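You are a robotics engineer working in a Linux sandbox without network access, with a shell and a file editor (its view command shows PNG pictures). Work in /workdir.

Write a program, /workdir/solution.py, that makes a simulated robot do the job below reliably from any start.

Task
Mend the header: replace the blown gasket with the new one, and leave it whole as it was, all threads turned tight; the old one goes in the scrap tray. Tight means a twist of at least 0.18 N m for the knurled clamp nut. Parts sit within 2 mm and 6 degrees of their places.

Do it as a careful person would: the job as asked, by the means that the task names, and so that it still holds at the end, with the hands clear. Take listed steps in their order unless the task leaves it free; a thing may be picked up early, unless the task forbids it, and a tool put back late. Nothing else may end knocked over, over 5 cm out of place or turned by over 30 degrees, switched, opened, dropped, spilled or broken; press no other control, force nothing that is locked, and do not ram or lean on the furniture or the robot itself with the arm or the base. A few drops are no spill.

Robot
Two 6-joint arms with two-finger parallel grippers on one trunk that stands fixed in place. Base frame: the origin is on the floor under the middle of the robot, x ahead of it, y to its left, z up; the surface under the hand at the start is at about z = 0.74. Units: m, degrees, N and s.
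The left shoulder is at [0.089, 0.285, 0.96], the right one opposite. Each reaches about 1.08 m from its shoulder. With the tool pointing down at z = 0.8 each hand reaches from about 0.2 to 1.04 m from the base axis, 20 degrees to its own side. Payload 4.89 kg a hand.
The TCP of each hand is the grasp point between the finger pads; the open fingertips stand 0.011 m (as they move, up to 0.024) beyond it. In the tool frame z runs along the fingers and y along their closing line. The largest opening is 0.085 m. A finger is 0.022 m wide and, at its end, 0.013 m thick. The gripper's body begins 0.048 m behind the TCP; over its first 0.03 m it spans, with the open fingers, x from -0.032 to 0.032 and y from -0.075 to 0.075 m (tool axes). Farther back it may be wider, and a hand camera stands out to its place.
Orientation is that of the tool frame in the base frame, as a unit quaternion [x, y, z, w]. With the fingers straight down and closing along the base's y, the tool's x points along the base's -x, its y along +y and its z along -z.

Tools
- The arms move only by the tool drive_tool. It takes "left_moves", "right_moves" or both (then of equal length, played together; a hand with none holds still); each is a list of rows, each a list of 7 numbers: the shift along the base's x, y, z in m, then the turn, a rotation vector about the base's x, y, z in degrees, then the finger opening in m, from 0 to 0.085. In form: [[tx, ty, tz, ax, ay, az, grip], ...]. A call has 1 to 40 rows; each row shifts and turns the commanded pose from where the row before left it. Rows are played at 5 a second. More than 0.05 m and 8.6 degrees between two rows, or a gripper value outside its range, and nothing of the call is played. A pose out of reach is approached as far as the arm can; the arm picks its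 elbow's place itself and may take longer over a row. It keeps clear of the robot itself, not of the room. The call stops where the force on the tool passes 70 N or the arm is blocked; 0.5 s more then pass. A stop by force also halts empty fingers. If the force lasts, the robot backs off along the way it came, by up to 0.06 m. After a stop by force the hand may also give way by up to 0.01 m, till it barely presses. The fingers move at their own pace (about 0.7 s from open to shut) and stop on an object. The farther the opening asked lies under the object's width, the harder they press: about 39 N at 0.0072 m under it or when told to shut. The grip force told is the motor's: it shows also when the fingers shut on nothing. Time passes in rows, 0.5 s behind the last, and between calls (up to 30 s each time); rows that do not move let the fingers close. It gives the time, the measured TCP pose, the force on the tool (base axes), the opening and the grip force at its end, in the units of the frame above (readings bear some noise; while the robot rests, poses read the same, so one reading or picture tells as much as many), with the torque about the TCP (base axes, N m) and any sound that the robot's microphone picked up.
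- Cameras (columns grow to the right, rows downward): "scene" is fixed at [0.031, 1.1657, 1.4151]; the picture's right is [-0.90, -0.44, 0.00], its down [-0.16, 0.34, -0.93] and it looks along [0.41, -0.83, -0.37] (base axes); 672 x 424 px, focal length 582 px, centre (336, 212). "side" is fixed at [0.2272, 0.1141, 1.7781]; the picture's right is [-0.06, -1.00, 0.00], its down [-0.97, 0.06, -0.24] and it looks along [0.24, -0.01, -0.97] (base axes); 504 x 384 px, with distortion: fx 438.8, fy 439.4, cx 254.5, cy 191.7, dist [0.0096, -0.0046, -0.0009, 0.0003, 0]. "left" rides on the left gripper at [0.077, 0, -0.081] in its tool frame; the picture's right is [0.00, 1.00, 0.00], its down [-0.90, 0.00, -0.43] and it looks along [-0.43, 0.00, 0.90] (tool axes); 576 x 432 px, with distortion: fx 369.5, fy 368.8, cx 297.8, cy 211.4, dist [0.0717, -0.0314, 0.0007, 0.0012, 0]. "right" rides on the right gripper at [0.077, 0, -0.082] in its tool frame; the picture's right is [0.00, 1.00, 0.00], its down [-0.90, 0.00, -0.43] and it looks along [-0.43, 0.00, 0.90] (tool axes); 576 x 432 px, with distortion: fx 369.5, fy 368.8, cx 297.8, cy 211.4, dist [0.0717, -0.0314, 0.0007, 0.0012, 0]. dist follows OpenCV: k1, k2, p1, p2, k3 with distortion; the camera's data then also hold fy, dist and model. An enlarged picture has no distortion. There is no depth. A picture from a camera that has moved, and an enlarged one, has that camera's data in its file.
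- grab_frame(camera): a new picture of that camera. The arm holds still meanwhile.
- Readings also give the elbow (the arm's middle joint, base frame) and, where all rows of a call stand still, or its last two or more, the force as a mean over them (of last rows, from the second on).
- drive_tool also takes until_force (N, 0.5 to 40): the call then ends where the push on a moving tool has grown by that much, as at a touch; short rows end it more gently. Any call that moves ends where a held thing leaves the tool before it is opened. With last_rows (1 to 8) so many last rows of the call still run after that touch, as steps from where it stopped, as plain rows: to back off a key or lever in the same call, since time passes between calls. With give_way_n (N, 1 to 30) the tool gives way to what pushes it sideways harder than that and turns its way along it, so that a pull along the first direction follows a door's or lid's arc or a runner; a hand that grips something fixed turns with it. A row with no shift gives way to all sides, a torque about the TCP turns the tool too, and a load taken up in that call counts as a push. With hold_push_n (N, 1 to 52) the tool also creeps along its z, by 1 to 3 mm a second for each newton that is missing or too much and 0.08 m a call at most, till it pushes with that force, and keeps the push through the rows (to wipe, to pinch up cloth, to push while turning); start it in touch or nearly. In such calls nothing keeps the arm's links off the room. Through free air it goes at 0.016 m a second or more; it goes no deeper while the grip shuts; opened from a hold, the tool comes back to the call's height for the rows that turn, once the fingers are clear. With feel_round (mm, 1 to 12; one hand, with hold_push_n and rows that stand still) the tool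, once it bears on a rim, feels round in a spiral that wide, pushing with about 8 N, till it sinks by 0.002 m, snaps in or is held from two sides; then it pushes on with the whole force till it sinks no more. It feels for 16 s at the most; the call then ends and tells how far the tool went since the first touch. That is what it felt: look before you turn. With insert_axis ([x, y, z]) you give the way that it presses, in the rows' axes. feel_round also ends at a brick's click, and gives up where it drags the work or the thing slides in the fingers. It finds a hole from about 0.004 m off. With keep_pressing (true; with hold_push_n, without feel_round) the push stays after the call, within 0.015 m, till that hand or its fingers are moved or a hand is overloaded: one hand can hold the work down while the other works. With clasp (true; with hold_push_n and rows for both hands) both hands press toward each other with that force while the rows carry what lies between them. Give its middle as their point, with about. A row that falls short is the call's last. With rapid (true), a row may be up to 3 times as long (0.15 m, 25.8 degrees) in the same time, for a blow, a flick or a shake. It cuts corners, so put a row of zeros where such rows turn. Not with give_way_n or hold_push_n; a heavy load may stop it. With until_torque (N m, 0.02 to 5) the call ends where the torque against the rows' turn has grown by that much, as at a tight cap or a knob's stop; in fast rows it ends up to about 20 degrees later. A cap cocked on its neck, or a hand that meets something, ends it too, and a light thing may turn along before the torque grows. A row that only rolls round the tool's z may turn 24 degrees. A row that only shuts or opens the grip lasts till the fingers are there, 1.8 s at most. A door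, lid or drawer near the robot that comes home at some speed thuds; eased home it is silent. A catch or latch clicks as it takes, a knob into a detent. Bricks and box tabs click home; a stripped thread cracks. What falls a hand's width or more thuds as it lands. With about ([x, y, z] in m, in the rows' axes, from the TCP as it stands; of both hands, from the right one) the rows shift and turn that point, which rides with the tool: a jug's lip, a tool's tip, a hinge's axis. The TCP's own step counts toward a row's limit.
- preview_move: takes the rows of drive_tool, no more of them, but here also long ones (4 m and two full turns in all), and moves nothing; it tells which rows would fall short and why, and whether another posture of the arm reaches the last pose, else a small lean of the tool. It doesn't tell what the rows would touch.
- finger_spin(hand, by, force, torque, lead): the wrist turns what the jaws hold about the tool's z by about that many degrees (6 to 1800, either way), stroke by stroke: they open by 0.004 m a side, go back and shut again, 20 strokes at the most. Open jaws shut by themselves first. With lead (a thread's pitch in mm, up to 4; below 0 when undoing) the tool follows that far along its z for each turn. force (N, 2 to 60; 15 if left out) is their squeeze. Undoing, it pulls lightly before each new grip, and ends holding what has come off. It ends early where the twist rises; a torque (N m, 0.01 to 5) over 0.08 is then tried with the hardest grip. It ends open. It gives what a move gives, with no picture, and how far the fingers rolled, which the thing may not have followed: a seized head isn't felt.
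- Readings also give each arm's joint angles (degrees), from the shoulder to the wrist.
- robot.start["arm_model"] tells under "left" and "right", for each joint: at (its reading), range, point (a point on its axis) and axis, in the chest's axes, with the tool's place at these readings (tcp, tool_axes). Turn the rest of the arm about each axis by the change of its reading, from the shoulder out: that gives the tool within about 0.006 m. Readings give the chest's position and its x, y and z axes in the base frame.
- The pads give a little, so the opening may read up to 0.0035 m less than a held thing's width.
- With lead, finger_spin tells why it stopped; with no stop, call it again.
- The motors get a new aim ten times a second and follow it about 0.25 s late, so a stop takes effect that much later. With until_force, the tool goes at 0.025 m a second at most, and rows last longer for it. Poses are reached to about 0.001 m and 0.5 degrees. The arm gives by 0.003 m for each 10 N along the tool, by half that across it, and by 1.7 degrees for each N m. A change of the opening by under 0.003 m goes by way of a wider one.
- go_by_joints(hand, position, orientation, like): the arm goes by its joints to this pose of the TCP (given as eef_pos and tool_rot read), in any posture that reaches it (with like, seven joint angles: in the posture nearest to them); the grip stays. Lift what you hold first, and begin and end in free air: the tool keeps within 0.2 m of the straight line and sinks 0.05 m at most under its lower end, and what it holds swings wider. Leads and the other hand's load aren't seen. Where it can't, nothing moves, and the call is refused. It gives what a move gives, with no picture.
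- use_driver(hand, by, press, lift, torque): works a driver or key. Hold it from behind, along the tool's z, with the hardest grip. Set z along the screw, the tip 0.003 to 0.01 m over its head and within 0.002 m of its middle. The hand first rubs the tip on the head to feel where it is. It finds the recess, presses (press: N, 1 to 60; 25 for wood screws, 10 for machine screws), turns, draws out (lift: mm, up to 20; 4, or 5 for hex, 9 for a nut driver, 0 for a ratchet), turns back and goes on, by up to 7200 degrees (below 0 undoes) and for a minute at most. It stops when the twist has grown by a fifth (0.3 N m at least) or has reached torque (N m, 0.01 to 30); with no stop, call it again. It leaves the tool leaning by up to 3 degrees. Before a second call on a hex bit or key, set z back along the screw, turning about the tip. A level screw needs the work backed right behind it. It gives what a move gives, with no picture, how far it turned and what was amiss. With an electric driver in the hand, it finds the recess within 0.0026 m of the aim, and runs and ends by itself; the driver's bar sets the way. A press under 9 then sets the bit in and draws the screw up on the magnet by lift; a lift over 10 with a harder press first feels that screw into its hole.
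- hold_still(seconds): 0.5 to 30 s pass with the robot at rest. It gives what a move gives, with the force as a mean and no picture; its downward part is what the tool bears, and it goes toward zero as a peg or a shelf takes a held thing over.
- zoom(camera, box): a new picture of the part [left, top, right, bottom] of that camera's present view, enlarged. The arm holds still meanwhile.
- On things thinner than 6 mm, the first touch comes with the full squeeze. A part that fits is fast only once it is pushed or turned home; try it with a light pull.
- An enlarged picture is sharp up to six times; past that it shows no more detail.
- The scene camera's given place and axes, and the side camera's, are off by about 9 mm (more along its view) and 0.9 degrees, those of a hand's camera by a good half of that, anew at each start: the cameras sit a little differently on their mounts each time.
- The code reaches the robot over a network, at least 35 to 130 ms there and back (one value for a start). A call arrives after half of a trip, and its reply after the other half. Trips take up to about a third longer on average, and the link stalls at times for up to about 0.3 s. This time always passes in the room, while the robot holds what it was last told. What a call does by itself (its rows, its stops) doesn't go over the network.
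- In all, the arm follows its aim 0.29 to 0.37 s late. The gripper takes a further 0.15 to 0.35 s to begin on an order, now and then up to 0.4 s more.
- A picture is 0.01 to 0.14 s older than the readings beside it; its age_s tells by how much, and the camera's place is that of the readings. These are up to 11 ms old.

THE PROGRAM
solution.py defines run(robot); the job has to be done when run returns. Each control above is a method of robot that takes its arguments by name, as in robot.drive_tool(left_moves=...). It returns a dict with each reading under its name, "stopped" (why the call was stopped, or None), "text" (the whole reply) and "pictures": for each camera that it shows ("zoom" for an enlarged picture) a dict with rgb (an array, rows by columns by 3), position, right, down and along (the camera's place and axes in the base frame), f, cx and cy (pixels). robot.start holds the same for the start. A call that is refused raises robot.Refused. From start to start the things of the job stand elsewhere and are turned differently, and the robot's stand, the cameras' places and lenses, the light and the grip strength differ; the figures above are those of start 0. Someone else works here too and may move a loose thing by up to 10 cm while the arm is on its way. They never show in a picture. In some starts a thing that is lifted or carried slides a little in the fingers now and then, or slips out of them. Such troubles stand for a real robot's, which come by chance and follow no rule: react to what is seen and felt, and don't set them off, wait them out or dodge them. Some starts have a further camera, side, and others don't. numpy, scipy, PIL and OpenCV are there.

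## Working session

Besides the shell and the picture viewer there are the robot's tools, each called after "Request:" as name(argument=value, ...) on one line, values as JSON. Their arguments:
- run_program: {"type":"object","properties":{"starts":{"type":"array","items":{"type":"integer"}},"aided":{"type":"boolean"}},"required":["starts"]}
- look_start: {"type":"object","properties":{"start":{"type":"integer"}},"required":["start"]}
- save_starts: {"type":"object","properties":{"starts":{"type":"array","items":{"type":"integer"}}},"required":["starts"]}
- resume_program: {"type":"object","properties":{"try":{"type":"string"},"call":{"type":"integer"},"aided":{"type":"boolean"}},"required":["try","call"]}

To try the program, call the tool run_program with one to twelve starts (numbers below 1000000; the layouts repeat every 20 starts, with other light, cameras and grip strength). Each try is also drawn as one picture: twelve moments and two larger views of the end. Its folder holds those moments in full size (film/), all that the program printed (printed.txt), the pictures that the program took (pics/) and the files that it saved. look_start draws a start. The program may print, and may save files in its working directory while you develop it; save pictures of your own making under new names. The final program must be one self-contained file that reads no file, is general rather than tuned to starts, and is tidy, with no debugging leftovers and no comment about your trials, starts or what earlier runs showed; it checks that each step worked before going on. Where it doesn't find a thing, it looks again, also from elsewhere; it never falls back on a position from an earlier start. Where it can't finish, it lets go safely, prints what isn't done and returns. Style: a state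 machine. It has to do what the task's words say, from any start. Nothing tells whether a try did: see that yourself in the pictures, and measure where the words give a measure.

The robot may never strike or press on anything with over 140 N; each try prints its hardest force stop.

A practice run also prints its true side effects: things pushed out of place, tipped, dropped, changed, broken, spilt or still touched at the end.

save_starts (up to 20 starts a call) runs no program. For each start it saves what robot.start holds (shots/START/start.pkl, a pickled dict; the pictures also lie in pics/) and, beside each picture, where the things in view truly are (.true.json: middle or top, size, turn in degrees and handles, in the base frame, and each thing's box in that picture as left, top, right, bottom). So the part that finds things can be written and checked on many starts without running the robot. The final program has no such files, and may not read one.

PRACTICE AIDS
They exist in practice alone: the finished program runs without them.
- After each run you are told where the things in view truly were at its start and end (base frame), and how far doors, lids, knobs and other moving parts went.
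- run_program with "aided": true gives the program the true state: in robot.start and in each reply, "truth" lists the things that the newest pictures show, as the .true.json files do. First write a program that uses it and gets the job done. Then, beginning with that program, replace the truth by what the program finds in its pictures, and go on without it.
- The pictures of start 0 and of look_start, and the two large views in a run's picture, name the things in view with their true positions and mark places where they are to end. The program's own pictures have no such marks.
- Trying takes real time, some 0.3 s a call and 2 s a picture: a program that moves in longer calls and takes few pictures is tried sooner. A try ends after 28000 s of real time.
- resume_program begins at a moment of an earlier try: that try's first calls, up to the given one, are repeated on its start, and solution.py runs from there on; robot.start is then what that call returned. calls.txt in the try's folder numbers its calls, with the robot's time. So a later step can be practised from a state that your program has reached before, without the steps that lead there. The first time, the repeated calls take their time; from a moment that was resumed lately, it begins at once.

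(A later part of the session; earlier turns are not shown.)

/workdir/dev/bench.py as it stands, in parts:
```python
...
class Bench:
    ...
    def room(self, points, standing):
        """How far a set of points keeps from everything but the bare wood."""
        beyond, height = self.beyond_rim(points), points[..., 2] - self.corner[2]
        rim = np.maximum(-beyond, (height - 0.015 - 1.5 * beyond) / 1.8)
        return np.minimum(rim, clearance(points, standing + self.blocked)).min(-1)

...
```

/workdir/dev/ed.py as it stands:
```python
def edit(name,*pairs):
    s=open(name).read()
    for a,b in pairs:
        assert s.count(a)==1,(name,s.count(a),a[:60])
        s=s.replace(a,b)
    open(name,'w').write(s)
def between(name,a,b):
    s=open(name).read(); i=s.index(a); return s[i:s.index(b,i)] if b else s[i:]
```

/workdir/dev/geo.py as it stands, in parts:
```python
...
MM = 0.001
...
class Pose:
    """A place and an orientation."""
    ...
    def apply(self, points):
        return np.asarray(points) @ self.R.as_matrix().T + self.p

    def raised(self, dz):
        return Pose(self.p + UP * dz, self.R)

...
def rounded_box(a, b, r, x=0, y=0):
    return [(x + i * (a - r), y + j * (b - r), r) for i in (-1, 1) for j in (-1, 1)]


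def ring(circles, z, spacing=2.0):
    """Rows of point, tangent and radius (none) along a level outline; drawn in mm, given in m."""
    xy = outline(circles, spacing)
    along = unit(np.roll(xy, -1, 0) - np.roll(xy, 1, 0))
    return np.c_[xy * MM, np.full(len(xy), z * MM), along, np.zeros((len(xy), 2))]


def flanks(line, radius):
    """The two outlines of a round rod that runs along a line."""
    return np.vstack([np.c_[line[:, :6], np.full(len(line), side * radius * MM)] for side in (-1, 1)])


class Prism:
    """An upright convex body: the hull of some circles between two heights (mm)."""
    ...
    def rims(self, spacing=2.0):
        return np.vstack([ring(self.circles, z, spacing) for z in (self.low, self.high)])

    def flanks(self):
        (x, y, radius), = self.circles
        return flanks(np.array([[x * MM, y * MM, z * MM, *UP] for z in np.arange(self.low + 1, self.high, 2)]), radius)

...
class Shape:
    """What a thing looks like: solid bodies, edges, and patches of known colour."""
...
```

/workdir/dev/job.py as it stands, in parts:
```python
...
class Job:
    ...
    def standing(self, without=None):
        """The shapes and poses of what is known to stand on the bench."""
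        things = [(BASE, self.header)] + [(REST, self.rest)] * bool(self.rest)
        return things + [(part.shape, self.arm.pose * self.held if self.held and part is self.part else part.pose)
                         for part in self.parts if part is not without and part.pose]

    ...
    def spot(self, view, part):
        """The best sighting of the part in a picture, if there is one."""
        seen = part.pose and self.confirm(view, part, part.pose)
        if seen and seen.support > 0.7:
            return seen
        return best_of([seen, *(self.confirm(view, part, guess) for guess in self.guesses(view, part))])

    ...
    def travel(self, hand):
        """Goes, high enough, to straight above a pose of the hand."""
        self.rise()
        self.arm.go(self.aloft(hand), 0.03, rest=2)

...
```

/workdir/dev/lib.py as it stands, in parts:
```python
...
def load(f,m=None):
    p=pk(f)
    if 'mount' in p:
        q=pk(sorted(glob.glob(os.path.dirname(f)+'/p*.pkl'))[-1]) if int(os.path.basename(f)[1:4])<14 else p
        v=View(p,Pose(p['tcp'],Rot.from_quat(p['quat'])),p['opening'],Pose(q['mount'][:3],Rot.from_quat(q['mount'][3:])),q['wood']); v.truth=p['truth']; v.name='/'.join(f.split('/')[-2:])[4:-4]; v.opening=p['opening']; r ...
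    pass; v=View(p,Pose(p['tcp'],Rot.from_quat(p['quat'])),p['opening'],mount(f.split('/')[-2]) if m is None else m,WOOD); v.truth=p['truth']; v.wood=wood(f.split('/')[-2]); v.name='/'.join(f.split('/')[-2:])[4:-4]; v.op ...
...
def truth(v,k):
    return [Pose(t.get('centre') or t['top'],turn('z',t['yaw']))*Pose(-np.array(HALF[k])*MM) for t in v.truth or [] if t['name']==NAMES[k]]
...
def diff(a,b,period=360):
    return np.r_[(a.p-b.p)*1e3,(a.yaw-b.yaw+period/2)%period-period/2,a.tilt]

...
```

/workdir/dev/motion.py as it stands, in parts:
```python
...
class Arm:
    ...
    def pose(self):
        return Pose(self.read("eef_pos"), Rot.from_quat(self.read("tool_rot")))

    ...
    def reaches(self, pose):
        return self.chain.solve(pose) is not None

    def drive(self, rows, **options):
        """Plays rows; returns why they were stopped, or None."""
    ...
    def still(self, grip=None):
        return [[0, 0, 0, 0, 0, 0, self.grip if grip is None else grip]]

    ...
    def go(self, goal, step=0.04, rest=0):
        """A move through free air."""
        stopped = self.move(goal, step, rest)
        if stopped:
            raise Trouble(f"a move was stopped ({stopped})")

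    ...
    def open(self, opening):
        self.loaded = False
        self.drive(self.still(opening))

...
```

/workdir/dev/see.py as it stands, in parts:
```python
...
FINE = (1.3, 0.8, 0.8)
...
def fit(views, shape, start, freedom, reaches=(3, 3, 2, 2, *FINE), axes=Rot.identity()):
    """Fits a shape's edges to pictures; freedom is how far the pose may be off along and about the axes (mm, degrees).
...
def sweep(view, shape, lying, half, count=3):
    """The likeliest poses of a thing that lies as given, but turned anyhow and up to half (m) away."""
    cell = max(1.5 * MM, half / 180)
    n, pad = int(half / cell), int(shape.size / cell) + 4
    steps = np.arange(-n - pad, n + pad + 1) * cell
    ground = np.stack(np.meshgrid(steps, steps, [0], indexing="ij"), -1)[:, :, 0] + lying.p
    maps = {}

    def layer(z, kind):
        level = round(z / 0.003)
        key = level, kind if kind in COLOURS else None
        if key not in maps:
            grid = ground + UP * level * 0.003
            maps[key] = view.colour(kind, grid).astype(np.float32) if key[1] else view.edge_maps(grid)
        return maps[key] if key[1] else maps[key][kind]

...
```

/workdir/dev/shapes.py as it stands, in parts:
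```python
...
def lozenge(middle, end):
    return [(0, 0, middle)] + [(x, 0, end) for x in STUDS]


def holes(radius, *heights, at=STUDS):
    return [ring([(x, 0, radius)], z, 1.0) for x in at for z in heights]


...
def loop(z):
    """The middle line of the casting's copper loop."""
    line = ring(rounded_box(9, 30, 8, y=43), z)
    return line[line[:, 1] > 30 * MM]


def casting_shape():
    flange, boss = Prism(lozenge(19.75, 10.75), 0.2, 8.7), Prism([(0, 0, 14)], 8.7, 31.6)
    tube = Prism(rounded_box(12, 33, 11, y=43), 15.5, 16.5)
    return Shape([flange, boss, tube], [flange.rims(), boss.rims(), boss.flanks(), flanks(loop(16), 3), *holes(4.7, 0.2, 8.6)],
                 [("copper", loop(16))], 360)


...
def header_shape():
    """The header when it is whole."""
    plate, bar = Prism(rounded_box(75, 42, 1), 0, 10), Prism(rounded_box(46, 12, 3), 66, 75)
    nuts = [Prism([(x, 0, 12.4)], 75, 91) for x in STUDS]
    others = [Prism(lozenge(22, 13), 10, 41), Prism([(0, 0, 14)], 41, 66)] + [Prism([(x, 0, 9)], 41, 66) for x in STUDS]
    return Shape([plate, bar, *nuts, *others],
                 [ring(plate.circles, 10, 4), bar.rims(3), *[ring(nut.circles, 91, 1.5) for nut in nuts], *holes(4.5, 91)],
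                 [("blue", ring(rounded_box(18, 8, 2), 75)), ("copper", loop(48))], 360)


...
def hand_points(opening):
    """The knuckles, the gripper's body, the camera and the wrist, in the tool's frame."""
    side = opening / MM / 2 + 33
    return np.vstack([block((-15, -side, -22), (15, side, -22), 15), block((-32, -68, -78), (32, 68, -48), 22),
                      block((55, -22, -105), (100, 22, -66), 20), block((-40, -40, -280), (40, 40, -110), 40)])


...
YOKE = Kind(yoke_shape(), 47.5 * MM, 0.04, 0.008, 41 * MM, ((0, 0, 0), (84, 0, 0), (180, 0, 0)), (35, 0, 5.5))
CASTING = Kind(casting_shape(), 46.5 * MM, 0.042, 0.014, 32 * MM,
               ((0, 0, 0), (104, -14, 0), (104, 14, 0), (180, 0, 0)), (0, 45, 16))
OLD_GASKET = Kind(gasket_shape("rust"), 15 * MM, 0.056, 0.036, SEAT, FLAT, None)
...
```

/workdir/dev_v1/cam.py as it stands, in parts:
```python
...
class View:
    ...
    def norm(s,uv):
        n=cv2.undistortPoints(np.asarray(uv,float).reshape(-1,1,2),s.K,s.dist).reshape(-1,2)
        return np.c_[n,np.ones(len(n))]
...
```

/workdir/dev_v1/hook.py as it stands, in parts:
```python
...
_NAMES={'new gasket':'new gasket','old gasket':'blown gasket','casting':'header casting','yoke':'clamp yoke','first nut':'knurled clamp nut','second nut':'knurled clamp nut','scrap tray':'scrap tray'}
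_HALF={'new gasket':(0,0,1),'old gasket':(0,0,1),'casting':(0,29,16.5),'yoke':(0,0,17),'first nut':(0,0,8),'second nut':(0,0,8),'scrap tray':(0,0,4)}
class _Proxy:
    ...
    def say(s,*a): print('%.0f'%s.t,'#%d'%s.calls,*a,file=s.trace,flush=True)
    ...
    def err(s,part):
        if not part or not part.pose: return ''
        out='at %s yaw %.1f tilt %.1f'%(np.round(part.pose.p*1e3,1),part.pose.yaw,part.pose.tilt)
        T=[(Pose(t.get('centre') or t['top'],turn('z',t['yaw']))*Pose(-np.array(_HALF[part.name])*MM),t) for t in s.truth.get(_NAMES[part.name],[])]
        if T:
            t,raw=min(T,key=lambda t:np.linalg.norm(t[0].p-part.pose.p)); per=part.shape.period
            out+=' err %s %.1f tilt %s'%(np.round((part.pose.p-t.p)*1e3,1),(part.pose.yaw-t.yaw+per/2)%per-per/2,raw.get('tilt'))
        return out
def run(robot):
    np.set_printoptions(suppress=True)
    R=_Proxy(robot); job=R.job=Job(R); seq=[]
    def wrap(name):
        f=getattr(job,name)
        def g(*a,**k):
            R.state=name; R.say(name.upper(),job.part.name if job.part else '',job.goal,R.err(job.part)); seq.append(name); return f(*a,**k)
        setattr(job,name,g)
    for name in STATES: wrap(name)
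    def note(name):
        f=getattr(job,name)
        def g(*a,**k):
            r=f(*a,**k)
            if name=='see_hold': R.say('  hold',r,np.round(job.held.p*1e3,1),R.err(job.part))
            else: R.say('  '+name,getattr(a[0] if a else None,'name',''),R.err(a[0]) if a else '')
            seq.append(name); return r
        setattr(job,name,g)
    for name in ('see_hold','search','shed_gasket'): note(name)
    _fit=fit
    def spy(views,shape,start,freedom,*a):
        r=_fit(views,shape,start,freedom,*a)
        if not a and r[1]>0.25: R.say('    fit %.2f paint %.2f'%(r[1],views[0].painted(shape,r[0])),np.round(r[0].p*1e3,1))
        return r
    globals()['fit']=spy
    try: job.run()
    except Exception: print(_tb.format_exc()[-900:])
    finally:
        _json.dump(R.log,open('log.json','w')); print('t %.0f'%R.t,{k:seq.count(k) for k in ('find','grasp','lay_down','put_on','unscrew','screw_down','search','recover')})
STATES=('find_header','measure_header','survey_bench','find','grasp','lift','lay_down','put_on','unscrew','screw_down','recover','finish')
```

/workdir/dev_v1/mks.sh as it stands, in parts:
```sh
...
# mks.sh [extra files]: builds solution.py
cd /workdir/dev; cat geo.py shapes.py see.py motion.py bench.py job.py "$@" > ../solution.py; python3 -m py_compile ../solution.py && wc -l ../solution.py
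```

View /workdir/pics/m.png

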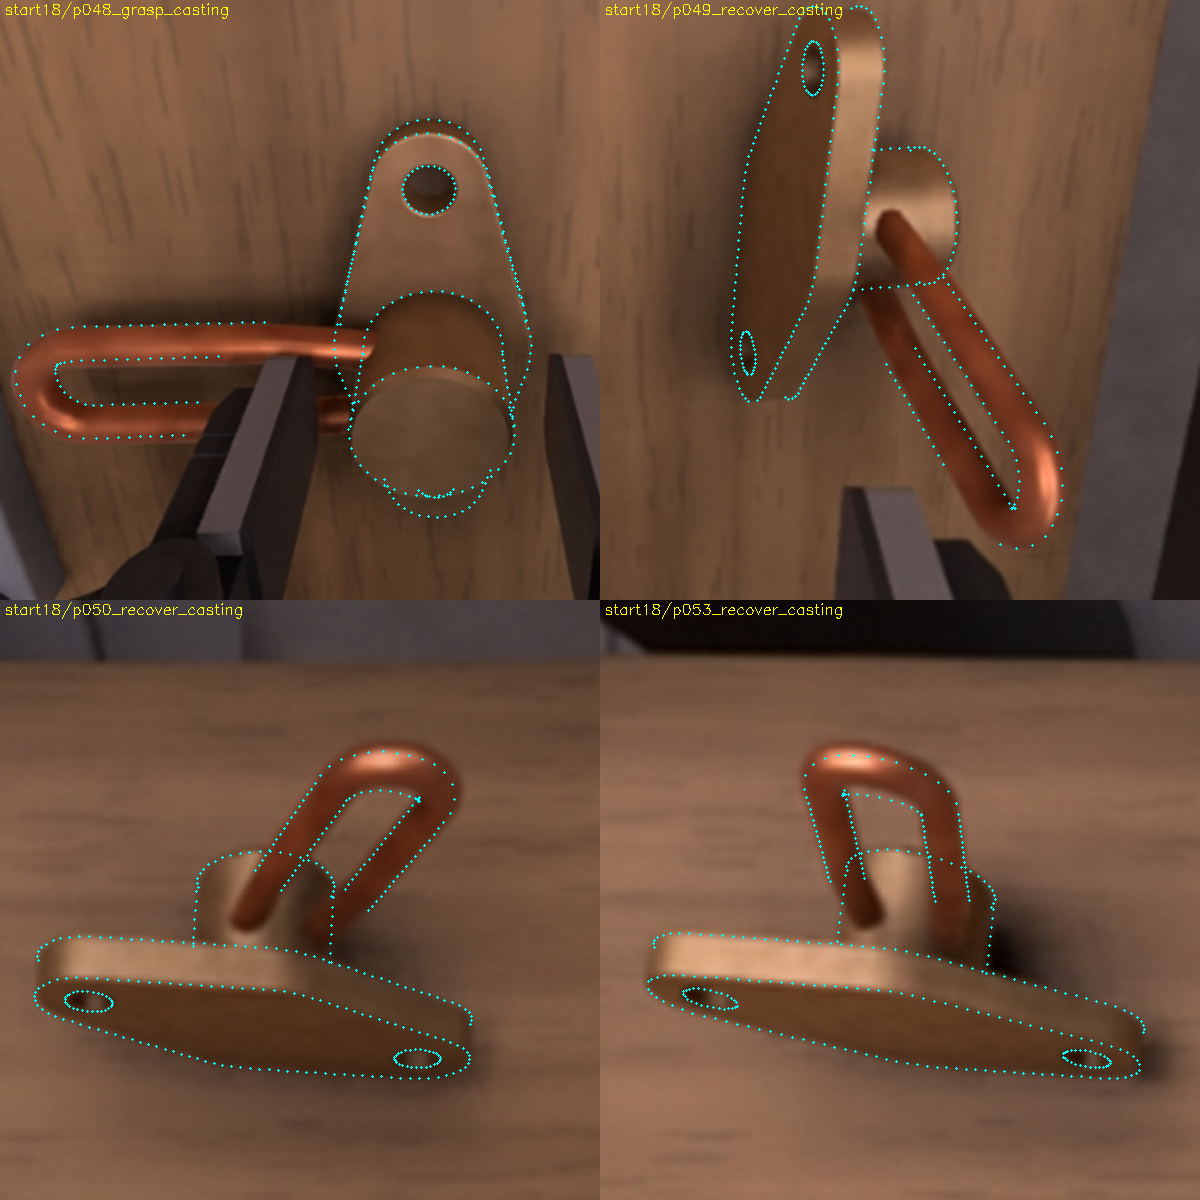

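```bash
cd /workdir/dev; cat > t7.py <<'E'
from lib import *
D=[]
for run in ('022_start15','022_start17','022_start19','022_start23','022_start24','022_start32'):
    for f in sorted(glob.glob(f'/workdir/runs/{run}/p*_casting.pkl')):
        st=os.path.basename(f).split('_')[1]
        if st in ('lift','laydown','puton','grasp'):
            v=load(f); T=truth(v,'casting')
            if T: D.append((v,T[0]))
D=D[::2]
def shape(P):
    flange, boss = Prism(lozenge(P['R'], P['R']-9), P['z0'], P['z1']), Prism([(0, 0, P['rb'])], P['z1'], P['z2'])
    line=ring(rounded_box(P['a'],30,P['c'],y=P['y']),P['zl']); line=line[line[:,1]>0.03]
    return Shape([flange,boss],[flange.rims(),boss.rims(),boss.flanks(),flanks(line,P['r']),*holes(P['h'],P['z0'],P['z1'])])
def score(P):
    sh=shape(P); S=[fit([v],sh,T,(6,1,6,2,6,4),(2,1.3,0.8,0.8),v.hand.R) for v,T in D]
    E=np.array([diff(s.pose,T) for s,(v,T) in zip(S,D)])
    sup=np.mean([s.support for s in S]); return sup-0.01*np.sqrt((E[:,2]**2).mean())-0.01*E[:,4].mean(),sup,E
P=dict(R=19.75,z0=0.2,z1=8.7,rb=14,z2=31.6,a=9,c=8,y=43,zl=16,r=3,h=4.7)
b,sup,E=score(P); print(len(D),b,sup,E.mean(0),E.std(0))
for it in range(2):
  for k,d in (('zl',.8),('y',.5),('a',.3),('r',.2),('c',.9),('R',.2),('rb',.2),('z2',.4),('z1',.3),('h',.15)):
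    for sg in (1,-1):
        moved=False
        while True:
            Q=dict(P); Q[k]=round(P[k]+sg*d/(1+it),2)
            if Q['c']>Q['a']: break
            s=score(Q)
            if s[0]>b+0.0005: P=Q; b,sup,E=s; moved=True
            else: break
        if moved: break
  print(P,b,sup,E.mean(0),E.std(0))
E
time python3 t7.py
```

```text
33 0.6508874146030887 0.668001310381542 [ 0.04 -0.09  0.75  0.09  0.76] [0.25 0.54 0.59 0.28 0.27]
{'R': 19.95, 'z0': 0.2, 'z1': 8.7, 'rb': 14.2, 'z2': 32.0, 'a': 9, 'c': 8.9, 'y': 42.5, 'zl': 18.4, 'r': 3.4, 'h': 5.0} 0.7913307845976689 0.8030743251251963 [ 0.05  0.3  -0.52 -0.1   0.42] [0.27 0.71 0.55 0.18 0.28]
{'R': 19.95, 'z0': 0.2, 'z1': 8.7, 'rb': 14.2, 'z2': 32.0, 'a': 9, 'c': 8.9, 'y': 42.5, 'zl': 18.4, 'r': 3.4, 'h': 5.0} 0.7913307845976689 0.8030743251251963 [ 0.05  0.3  -0.52 -0.1   0.42] [0.27 0.71 0.55 0.18 0.28]
real	0m53.966s
user	0m53.600s
sys	0m0.722s
```

```bash
cd /workdir/dev; sed -e '/^P=dict/,$d' t7.py > t7b.py; cat >> t7b.py <<'E'
for P in (dict(R=20,z0=0,z1=9,rb=14,z2=32,a=9,c=8.9,y=42.5,zl=18,r=3.2,h=4.8),dict(R=19.9,z0=0.2,z1=8.8,rb=14.1,z2=31.9,a=9,c=8.9,y=42.5,zl=18,r=3.3,h=4.9),dict(R=19.9,z0=0.2,z1=8.7,rb=14.1,z2=31.8,a=9,c=8.9,y=42.5,zl=18.2,r=3.3,h=4.8),dict(R=19.8,z0=0.2,z1=8.7,rb=14,z2=31.7,a=9,c=8.9,y=42.5,zl=18,r=3.3,h=4.8)):
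    b,sup,E=score(P); print(b,sup,E.mean(0),E.std(0))
E
python3 t7b.py
```

```text
0.7767095336143792 0.7875553087818071 [ 0.09  0.27 -0.45 -0.08  0.37] [0.25 0.64 0.55 0.2  0.22]
0.7910943143428061 0.8000522714369056 [ 0.05  0.19 -0.19 -0.06  0.32] [0.27 0.59 0.54 0.21 0.23]
0.7889831897467909 0.798645711066652 [ 0.03  0.2  -0.18 -0.09  0.4 ] [0.27 0.61 0.54 0.2  0.25]
0.7870638564147004 0.7965300145588635 [-0.    0.1   0.14 -0.04  0.37] [0.27 0.51 0.56 0.23 0.21]
```

```bash
cd /workdir/dev; python3 - <<'E'
from ed import *
edit('shapes.py',
('line = ring(rounded_box(9, 30, 8, y=43), z)','line = ring(rounded_box(9, 30, 9, y=42.5), z)'),
('Prism(lozenge(19.75, 10.75), 0.2, 8.7), Prism([(0, 0, 14)], 8.7, 31.6)','Prism(lozenge(19.8, 10.8), 0.2, 8.7), Prism([(0, 0, 14)], 8.7, 31.7)'),
('y=43), 15.5, 16.5)','y=43), 17.5, 18.5)'),
('flanks(loop(16), 3), *holes(4.7, 0.2, 8.6)','flanks(loop(18), 3.3), *holes(4.8, 0.2, 8.7)'),
('("copper", loop(16))','("copper", loop(18))'),('loop(48)','loop(50)'),('(0, 45, 16))','(0, 45, 18))'),('46.5 * MM, 0.042','47.5 * MM, 0.042'))
edit('see.py',('cell = max(1.5 * MM, half / 180)','cell = max(1.5 * MM, half / 150)'),('level = round(z / 0.003)','level = round(z / 0.004)'),('UP * level * 0.003','UP * level * 0.004'))
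edit('hook.py',
(between('hook.py',"        T=[(Pose(t.get","        return out\ndef run"),'''        mid=part.pose.apply(np.array(_HALF[part.name])*MM); T=[(np.array(t.get('centre') or t['top']),t) for t in s.truth.get(_NAMES[part.name],[])]
        if T:
            c,raw=min(T,key=lambda t:np.linalg.norm(t[0]-mid)); per=part.shape.period
            out+=' err %s %.1f tilt %s'%(np.round((mid-c)*1e3,1),(part.pose.yaw-raw['yaw']+per/2)%per-per/2,raw.get('tilt'))
'''),
("seq.append(name); return f(*a,**k)\n","seq.append(name)\n            if name in ('lay_down','scrap','put_on','turn_up'): drop(name)\n            return f(*a,**k)\n"),
("    def wrap(name):",'''    rng=np.random.default_rng(int(abs(sum(robot.start['left_eef_pos']))*1e4)+int(robot.start['pictures']['left']['rgb'].sum()%1000)); asked=set()
    def drop(name):
        key=(job.part.name,name)
        if key in asked: return
        asked.add(key)
        if rng.random()>DROP.get(key,DROP.get(name,0)): return
        A=job.arm; part=job.part; gasket=part.kind.handle is None
        at=(part.spot.p if part.spot and name!='turn_up' else A.aim.p if part.name!='old gasket' else (job.header.p+job.tray.pose.p)/2)+np.r_[rng.normal(size=2)*(0.02 if gasket else 0.01),0]
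        job.travel(Pose(at,A.aim.R)); base=Pose([*at[:2],job.level+rng.uniform(0.1,0.13)],A.aim.R)
        for _ in range(30):
            a=rng.uniform(0,6.28); t=rng.uniform(10,30) if gasket else rng.uniform(25,50)
            h=Pose(base.p,Rot.from_rotvec([t*np.cos(a),t*np.sin(a),0],degrees=True)*base.R)
            if A.reaches(h) and job.bench.room(h.apply(hand_points(0.05)),job.standing(part))>0.02: break
        else: h=base
        A.go(h,0.02); R.say('  DROP',part.name); seq.append('drop'); A.open(0.075); A.drive(A.still()*3); job.held=job.held; A.go(base.raised(0.02)); raise Slipped
    def wrap(name):'''),
("('find','grasp','lay_down','put_on','unscrew','screw_down','search','recover')","('find','drop','recover','turn_up')"),
("'lay_down','put_on','unscrew','screw_down','recover','finish')\n","'lay_down','scrap','turn_up','put_on','unscrew','screw_down','recover','finish')\nDROP={}\n"),
("if not a and r[1]>0.25:","if (not a or a[0] is FINE) and r[1]>0.45:"),
("def spy(views,shape,start,freedom,*a):\n        r=_fit(views,shape,start,freedom,*a)","def spy(views,shape,start,freedom,*a,**k):\n        r=_fit(views,shape,start,freedom,*a,**k)"),
("np.round(r[0].p*1e3,1))\n","np.round(r[0].p*1e3,1),'tilt %.0f'%r[0].tilt)\n"),
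("else: R.say('  '+name,getattr(a[0] if a else None,'name',''),R.err(a[0]) if a else '')","elif name=='thread_on': R.say('  thread_on',r)\n            else: R.say('  '+name,getattr(a[0] if a else None,'name',''),R.err(a[0]) if a else '')"),
("('see_hold','search','shed_gasket')","('see_hold','search','shed_gasket','thread_on')"))
E
cat > drops.py <<'E'
DROP={'lay_down':0.7,'scrap':0.5,('new gasket','put_on'):0.7,'turn_up':0.25}
E
./mks.sh hook.py drops.py
```

```text
1417 ../solution.py
```

Request:
run_program(starts=[18,26,27,28,29,30], aided=true)

```text
start 18: the program ran to its end; ended at 286 s after 110 calls; force stops 0; side effects: none; picture: runs/023_start18/film.png
truly, at the start (base frame, m): new gasket middle [0.44, 0.024, 0.759], turned -101.0 degrees; header casting middle [0.456, 0.175, 0.788], turned -90.0 degrees; clamp yoke middle [0.427, 0.175, 0.798], turned -90.0 degrees; knurled clamp nut middle [0.427, 0.21, 0.823], turned -90.0 degrees; knurled clamp nut middle [0.427, 0.14, 0.823], turned -90.0 degrees; blown gasket middle [0.427, 0.175, 0.771], turned -90.0 degrees; scrap tray top [0.316, 0.001, 0.744], turned -83.0 degrees; wet header leaflet middle [0.625, 0.103, 0.873], turned -92.0 degrees; gasket rest middle [0.44, 0.024, 0.749], turned -101.0 degrees; scrap tray middle [0.316, 0.001, 0.751], turned -83.0 degrees; whistle lever middle [0.333, -0.209, 0.764], turned -90.0 degrees
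truly, at the end (base frame, m): new gasket middle [0.44, 0.024, 0.759], turned -101.0 degrees; header casting middle [0.456, 0.175, 0.788], turned -90.0 degrees; clamp yoke middle [0.427, 0.175, 0.798], turned -90.0 degrees; knurled clamp nut middle [0.427, 0.14, 0.83], turned 82.0 degrees; knurled clamp nut middle [0.317, 0.106, 0.748], turned 38.0 degrees; blown gasket middle [0.427, 0.175, 0.771], turned -90.0 degrees; scrap tray top [0.316, 0.001, 0.744], turned -83.0 degrees; gasket rest middle [0.44, 0.024, 0.749], turned -101.0 degrees; wet header leaflet middle [0.625, 0.103, 0.873], turned -92.0 degrees; scrap tray middle [0.316, 0.001, 0.751], turned -83.0 degrees; whistle bell middle [0.333, -0.435, 0.773], turned -90.0 degrees; whistle leaflet middle [0.631, -0.335, 0.873], turned -90.0 degrees; spacer sleeve middle [0.333, -0.37, 0.771], turned -90.0 degrees; whistle lever middle [0.333, -0.209, 0.764], turned -90.0 degrees; valve bonnet middle [0.263, -0.385, 0.768], turned -90.0 degrees; acorn nut middle [0.339, -0.313, 0.763], turned -90.0 degrees
Stopped: a move was stopped (fell short). Not done: second nut to the bench, yoke to the bench, casting to the bench, old gasket to the tray, new gasket to the header, casting to the header, yoke to the header, first nut to the header, second nut to the header.
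t 286 {'find': 4, 'drop': 0, 'recover': 1, 'turn_up': 0}

start 26: the program ran to its end; ended at 1328 s after 339 calls; force stops 0; side effects: none; picture: runs/023_start26/film.png
truly, at the start (base frame, m): new gasket middle [0.562, -0.013, 0.759], turned -97.0 degrees; header casting middle [0.606, 0.175, 0.788], turned -90.0 degrees; clamp yoke middle [0.577, 0.175, 0.798], turned -90.0 degrees; knurled clamp nut middle [0.577, 0.21, 0.823], turned -90.0 degrees; knurled clamp nut middle [0.577, 0.14, 0.823], turned -90.0 degrees; blown gasket middle [0.577, 0.175, 0.771], turned -90.0 degrees; scrap tray top [0.458, 0.053, 0.744], turned -91.0 degrees; gasket rest middle [0.562, -0.013, 0.749], turned -97.0 degrees; whistle lever middle [0.483, -0.209, 0.764], turned -90.0 degrees; valve spring middle [0.413, -0.16, 0.759], turned -90.0 degrees; scrap tray middle [0.458, 0.053, 0.751], turned -91.0 degrees; steel ball middle [0.413, -0.21, 0.761], turned -90.0 degrees; wet header leaflet middle [0.778, 0.103, 0.873], turned -90.0 degrees; valve plunger middle [0.413, -0.265, 0.763], turned -90.0 degrees; acorn nut middle [0.489, -0.313, 0.763], turned -90.0 degrees; pivot pin middle [0.41, -0.32, 0.761], turned -90.0 degrees
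truly, at the end (base frame, m): new gasket middle [0.576, 0.176, 0.771], turned -90.0 degrees; header casting middle [0.517, 0.155, 0.765], turned -92.0 degrees; clamp yoke middle [0.426, 0.277, 0.757], turned -45.0 degrees; knurled clamp nut middle [0.597, -0.094, 0.748], turned 42.0 degrees; knurled clamp nut middle [0.593, 0.056, 0.748], turned 43.0 degrees; blown gasket middle [0.457, 0.056, 0.745], turned -92.0 degrees; scrap tray top [0.458, 0.052, 0.744], turned -91.0 degrees; scrap tray middle [0.458, 0.052, 0.751], turned -91.0 degrees; whistle bell middle [0.483, -0.435, 0.773], turned -90.0 degrees; wet header leaflet middle [0.778, 0.103, 0.873], turned -90.0 degrees; copper washer middle [0.413, -0.45, 0.759], turned -90.0 degrees; gasket rest middle [0.569, -0.013, 0.749], turned -98.0 degrees; valve bonnet middle [0.413, -0.385, 0.768], turned -90.0 degrees; spacer sleeve middle [0.483, -0.37, 0.771], turned -90.0 degrees; pivot pin middle [0.41, -0.32, 0.761], turned -90.0 degrees; whistle parts board middle [0.449, -0.335, 0.753], turned -90.0 degrees
Stopped: the casting does not get to the header. Not done: casting to the header, yoke to the header, first nut to the header, second nut to the header.
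t 1328 {'find': 46, 'drop': 3, 'recover': 3, 'turn_up': 0}

start 27: the program ran to its end; ended at 296 s after 112 calls; force stops 0; side effects: none; picture: runs/023_start27/film.png
truly, at the start (base frame, m): new gasket middle [0.536, -0.179, 0.759], turned -98.0 degrees; header casting middle [0.556, 0.025, 0.788], turned -90.0 degrees; clamp yoke middle [0.527, 0.025, 0.798], turned -90.0 degrees; knurled clamp nut middle [0.527, 0.06, 0.823], turned -90.0 degrees; knurled clamp nut middle [0.527, -0.01, 0.823], turned -90.0 degrees; blown gasket middle [0.527, 0.025, 0.771], turned -90.0 degrees; scrap tray top [0.393, -0.168, 0.744], turned -72.0 degrees; whistle leaflet middle [0.731, -0.485, 0.873], turned -90.0 degrees; whistle lever middle [0.433, -0.359, 0.764], turned -90.0 degrees; acorn nut middle [0.439, -0.463, 0.763], turned -90.0 degrees; spacer sleeve middle [0.433, -0.52, 0.771], turned -90.0 degrees; wet header leaflet middle [0.731, -0.045, 0.873], turned -90.0 degrees; gasket rest middle [0.536, -0.179, 0.749], turned -98.0 degrees; whistle bell middle [0.433, -0.585, 0.773], turned -90.0 degrees; whistle parts board middle [0.399, -0.485, 0.753], turned -90.0 degrees; valve plunger middle [0.363, -0.415, 0.763], turned -90.0 degrees
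truly, at the end (base frame, m): new gasket middle [0.536, -0.179, 0.759], turned -98.0 degrees; header casting middle [0.556, 0.025, 0.788], turned -90.0 degrees; clamp yoke middle [0.527, 0.025, 0.798], turned -90.0 degrees; knurled clamp nut middle [0.531, -0.061, 0.751], turned 82.0 degrees; knurled clamp nut middle [0.427, -0.045, 0.748], turned 66.0 degrees; blown gasket middle [0.527, 0.025, 0.771], turned -90.0 degrees; scrap tray top [0.393, -0.168, 0.744], turned -72.0 degrees; gasket rest middle [0.536, -0.179, 0.749], turned -98.0 degrees; wet header leaflet middle [0.731, -0.045, 0.873], turned -90.0 degrees; scrap tray middle [0.393, -0.168, 0.751], turned -72.0 degrees; valve spring middle [0.363, -0.31, 0.759], turned -90.0 degrees; spacer sleeve middle [0.433, -0.52, 0.771], turned -90.0 degrees; whistle bell middle [0.433, -0.585, 0.773], turned -90.0 degrees; whistle lever middle [0.433, -0.359, 0.764], turned -90.0 degrees; acorn nut middle [0.439, -0.463, 0.763], turned -90.0 degrees; valve bonnet middle [0.363, -0.535, 0.768], turned -90.0 degrees
Stopped: a move was stopped (fell short). Not done: second nut to the bench, yoke to the bench, casting to the bench, old gasket to the tray, new gasket to the header, casting to the header, yoke to the header, first nut to the header, second nut to the header.
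t 296 {'find': 4, 'drop': 0, 'recover': 0, 'turn_up': 0}

start 28: the program ran to its end; ended at 826 s after 288 calls; force stops 0; side effects: none; picture: runs/023_start28/film.png
truly, at the start (base frame, m): new gasket middle [0.566, -0.106, 0.759], turned -99.0 degrees; header casting middle [0.556, 0.075, 0.788], turned -90.0 degrees; clamp yoke middle [0.527, 0.075, 0.798], turned -90.0 degrees; knurled clamp nut middle [0.527, 0.11, 0.823], turned -90.0 degrees; knurled clamp nut middle [0.527, 0.04, 0.823], turned -90.0 degrees; blown gasket middle [0.527, 0.075, 0.771], turned -90.0 degrees; scrap tray top [0.417, -0.077, 0.744], turned -81.0 degrees; whistle leaflet middle [0.731, -0.435, 0.873], turned -90.0 degrees; wet header leaflet middle [0.731, 0.005, 0.873], turned -90.0 degrees; gasket rest middle [0.566, -0.106, 0.749], turned -99.0 degrees; whistle lever middle [0.433, -0.309, 0.764], turned -90.0 degrees; acorn nut middle [0.439, -0.413, 0.763], turned -90.0 degrees; valve spring middle [0.363, -0.26, 0.759], turned -90.0 degrees; scrap tray middle [0.417, -0.077, 0.751], turned -81.0 degrees; steel ball middle [0.363, -0.31, 0.761], turned -90.0 degrees; valve plunger middle [0.363, -0.365, 0.763], turned -90.0 degrees
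truly, at the end (base frame, m): new gasket middle [0.566, -0.106, 0.759], turned -99.0 degrees; header casting middle [0.556, 0.075, 0.788], turned -90.0 degrees; clamp yoke middle [0.527, 0.075, 0.798], turned -90.0 degrees; knurled clamp nut middle [0.529, -0.186, 0.753], turned 165.0 degrees; knurled clamp nut middle [0.496, -0.071, 0.748], turned -28.0 degrees; blown gasket middle [0.527, 0.075, 0.771], turned -90.0 degrees; scrap tray top [0.417, -0.077, 0.744], turned -81.0 degrees; scrap tray middle [0.417, -0.077, 0.751], turned -81.0 degrees; gasket rest middle [0.566, -0.106, 0.749], turned -99.0 degrees; whistle bell middle [0.433, -0.535, 0.773], turned -90.0 degrees; valve spring middle [0.363, -0.26, 0.759], turned -90.0 degrees; whistle lever middle [0.433, -0.309, 0.764], turned -90.0 degrees; spacer sleeve middle [0.433, -0.47, 0.771], turned -90.0 degrees; valve bonnet middle [0.363, -0.485, 0.768], turned -90.0 degrees; steel ball middle [0.363, -0.31, 0.761], turned -90.0 degrees; acorn nut middle [0.439, -0.413, 0.763], turned -90.0 degrees
Stopped: the second nut does not get to the bench. Not done: second nut to the bench, yoke to the bench, casting to the bench, old gasket to the tray, new gasket to the header, casting to the header, yoke to the header, first nut to the header, second nut to the header.
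t 826 {'find': 28, 'drop': 0, 'recover': 2, 'turn_up': 3}

start 29: the program ran to its end; ended at 760 s after 295 calls; force stops 0; side effects: none; picture: runs/023_start29/film.png
truly, at the start (base frame, m): new gasket middle [0.398, -0.135, 0.759], turned -84.0 degrees; header casting middle [0.456, 0.075, 0.788], turned -90.0 degrees; clamp yoke middle [0.427, 0.075, 0.798], turned -90.0 degrees; knurled clamp nut middle [0.427, 0.11, 0.823], turned -90.0 degrees; knurled clamp nut middle [0.427, 0.04, 0.823], turned -90.0 degrees; blown gasket middle [0.427, 0.075, 0.771], turned -90.0 degrees; scrap tray top [0.285, -0.011, 0.744], turned -85.0 degrees; wet header leaflet middle [0.631, 0.005, 0.873], turned -90.0 degrees; gasket rest middle [0.398, -0.135, 0.749], turned -84.0 degrees; whistle leaflet middle [0.631, -0.435, 0.873], turned -90.0 degrees; whistle lever middle [0.333, -0.309, 0.764], turned -90.0 degrees
truly, at the end (base frame, m): new gasket middle [0.398, -0.135, 0.759], turned -84.0 degrees; header casting middle [0.456, 0.075, 0.788], turned -90.0 degrees; clamp yoke middle [0.427, 0.075, 0.798], turned -90.0 degrees; knurled clamp nut middle [0.427, 0.11, 0.823], turned -90.0 degrees; knurled clamp nut middle [0.256, 0.113, 0.753], turned -90.0 degrees; blown gasket middle [0.427, 0.075, 0.771], turned -90.0 degrees; scrap tray top [0.285, -0.011, 0.744], turned -85.0 degrees; scrap tray middle [0.285, -0.011, 0.751], turned -85.0 degrees; gasket rest middle [0.398, -0.135, 0.749], turned -84.0 degrees; whistle leaflet middle [0.631, -0.435, 0.873], turned -90.0 degrees; whistle bell middle [0.333, -0.535, 0.773], turned -90.0 degrees; spacer sleeve middle [0.333, -0.47, 0.771], turned -90.0 degrees; acorn nut middle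 [0.339, -0.413, 0.763], turned -90.0 degrees; valve bonnet middle [0.263, -0.485, 0.768], turned -90.0 degrees; wet header leaflet middle [0.631, 0.005, 0.873], turned -90.0 degrees; whistle parts board middle [0.299, -0.435, 0.753], turned -90.0 degrees
Stopped: the first nut does not get to the bench. Not done: first nut to the bench, second nut to the bench, yoke to the bench, casting to the bench, old gasket to the tray, new gasket to the header, casting to the header, yoke to the header, first nut to the header, second nut to the header.
t 760 {'find': 25, 'drop': 1, 'recover': 1, 'turn_up': 5}

start 30: the program ran to its end; ended at 368 s after 138 calls; force stops 0; side effects: wh yoke on the floor; picture: runs/023_start30/film.png
truly, at the start (base frame, m): new gasket middle [0.51, 0.022, 0.759], turned -104.0 degrees; header casting middle [0.556, 0.175, 0.788], turned -90.0 degrees; clamp yoke middle [0.527, 0.175, 0.798], turned -90.0 degrees; knurled clamp nut middle [0.527, 0.21, 0.823], turned -90.0 degrees; knurled clamp nut middle [0.527, 0.14, 0.823], turned -90.0 degrees; blown gasket middle [0.527, 0.175, 0.771], turned -90.0 degrees; scrap tray top [0.376, 0.004, 0.744], turned -86.0 degrees; wet header leaflet middle [0.732, 0.103, 0.873], turned -91.0 degrees; whistle lever middle [0.433, -0.209, 0.764], turned -90.0 degrees; gasket rest middle [0.51, 0.022, 0.749], turned -104.0 degrees; valve spring middle [0.363, -0.16, 0.759], turned -90.0 degrees; whistle leaflet middle [0.731, -0.335, 0.873], turned -90.0 degrees; steel ball middle [0.363, -0.21, 0.761], turned -90.0 degrees; valve plunger middle [0.363, -0.265, 0.763], turned -90.0 degrees; scrap tray middle [0.376, 0.004, 0.751], turned -86.0 degrees; acorn nut middle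 [0.439, -0.313, 0.763], turned -90.0 degrees
truly, at the end (base frame, m): new gasket middle [0.51, 0.022, 0.759], turned -104.0 degrees; header casting middle [0.556, 0.175, 0.788], turned -90.0 degrees; clamp yoke middle [0.155, 0.658, 0.017], turned 161.0 degrees; knurled clamp nut middle [0.556, -0.055, 0.748], turned 42.0 degrees; knurled clamp nut middle [0.356, 0.125, 0.748], turned 59.0 degrees; blown gasket middle [0.527, 0.175, 0.771], turned -90.0 degrees; scrap tray top [0.376, 0.004, 0.744], turned -86.0 degrees; scrap tray middle [0.376, 0.004, 0.751], turned -86.0 degrees; whistle bell middle [0.433, -0.435, 0.773], turned -90.0 degrees; gasket rest middle [0.51, 0.022, 0.749], turned -104.0 degrees; spacer sleeve middle [0.433, -0.37, 0.771], turned -90.0 degrees; copper washer middle [0.363, -0.45, 0.759], turned -90.0 degrees; valve bonnet middle [0.363, -0.385, 0.768], turned -90.0 degrees; valve spring middle [0.363, -0.16, 0.759], turned -90.0 degrees; acorn nut middle [0.439, -0.313, 0.763], turned -90.0 degrees; whistle parts board middle [0.399, -0.335, 0.753], turned -90.0 degrees
Stopped: the yoke is nowhere to be seen. Not done: yoke to the bench, casting to the bench, old gasket to the tray, new gasket to the header, casting to the header, yoke to the header, first nut to the header, second nut to the header.
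t 368 {'find': 5, 'drop': 1, 'recover': 1, 'turn_up': 0}
```

```bash
cd /workdir; ls; ls dev; wc -l dev/*.py; cat dev/mks.sh; ls runs | tail -30
```

```text
__pycache__
dev
dev_v1
pics
runs
shots
solution.py
start0
arm.py
ba.py
base.py
bench.py
cam.py
data.py
drops.py
e1.py
e10.py
e2.py
e3.py
e4.py
e5.py
e6.py
e7.py
e8.py
e9.py
ed.py
ev.py
geo.py
hook.py
job.py
kin.py
lg.py
lib.py
mk.py
mks.sh
mon.py
mont.py
motion.py
o1.py
o2.py
o3.py
see.py
shapes.py
t1.py
t1r.py
t2.py
t3.py
t4.py
t5.py
t6.py
t7.py
t7b.py
   167 dev/arm.py
    33 dev/ba.py
    72 dev/base.py
    56 dev/bench.py
    31 dev/cam.py
    13 dev/data.py
     1 dev/drops.py
    21 dev/e1.py
    18 dev/e10.py
    24 dev/e2.py
    12 dev/e3.py
    56 dev/e4.py
    27 dev/e5.py
    35 dev/e6.py
    53 dev/e7.py
   147 dev/e8.py
   179 dev/e9.py
     8 dev/ed.py
    14 dev/ev.py
   152 dev/geo.py
    83 dev/hook.py
   582 dev/job.py
    42 dev/kin.py
     6 dev/lg.py
    64 dev/lib.py
    16 dev/mk.py
   155 dev/mon.py
    13 dev/mont.py
   185 dev/motion.py
    20 dev/o1.py
     6 dev/o2.py
    18 dev/o3.py
   234 dev/see.py
   124 dev/shapes.py
    22 dev/t1.py
     8 dev/t1r.py
    15 dev/t2.py
    32 dev/t3.py
    14 dev/t4.py
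    23 dev/t5.py
    16 dev/t6.py
    31 dev/t7.py
    19 dev/t7b.py
  2847 total
#!/bin/sh
# mks.sh [extra files]: builds solution.py
cd /workdir/dev; cat geo.py shapes.py see.py motion.py bench.py job.py "$@" > ../solution.py; python3 -m py_compile ../solution.py && wc -l ../solution.py
013_start7
013_start8
013_start9
014_start1
015_start1
016_start1
017_start1
018_start1
019_start1
020_start1
021_start13
021_start14
022_start15
022_start16
022_start17
022_start18
022_start19
022_start20
022_start21
022_start22
022_start23
022_start24
022_start25
022_start32
023_start18
023_start26
023_start27
023_start28
023_start29
023_start30
```

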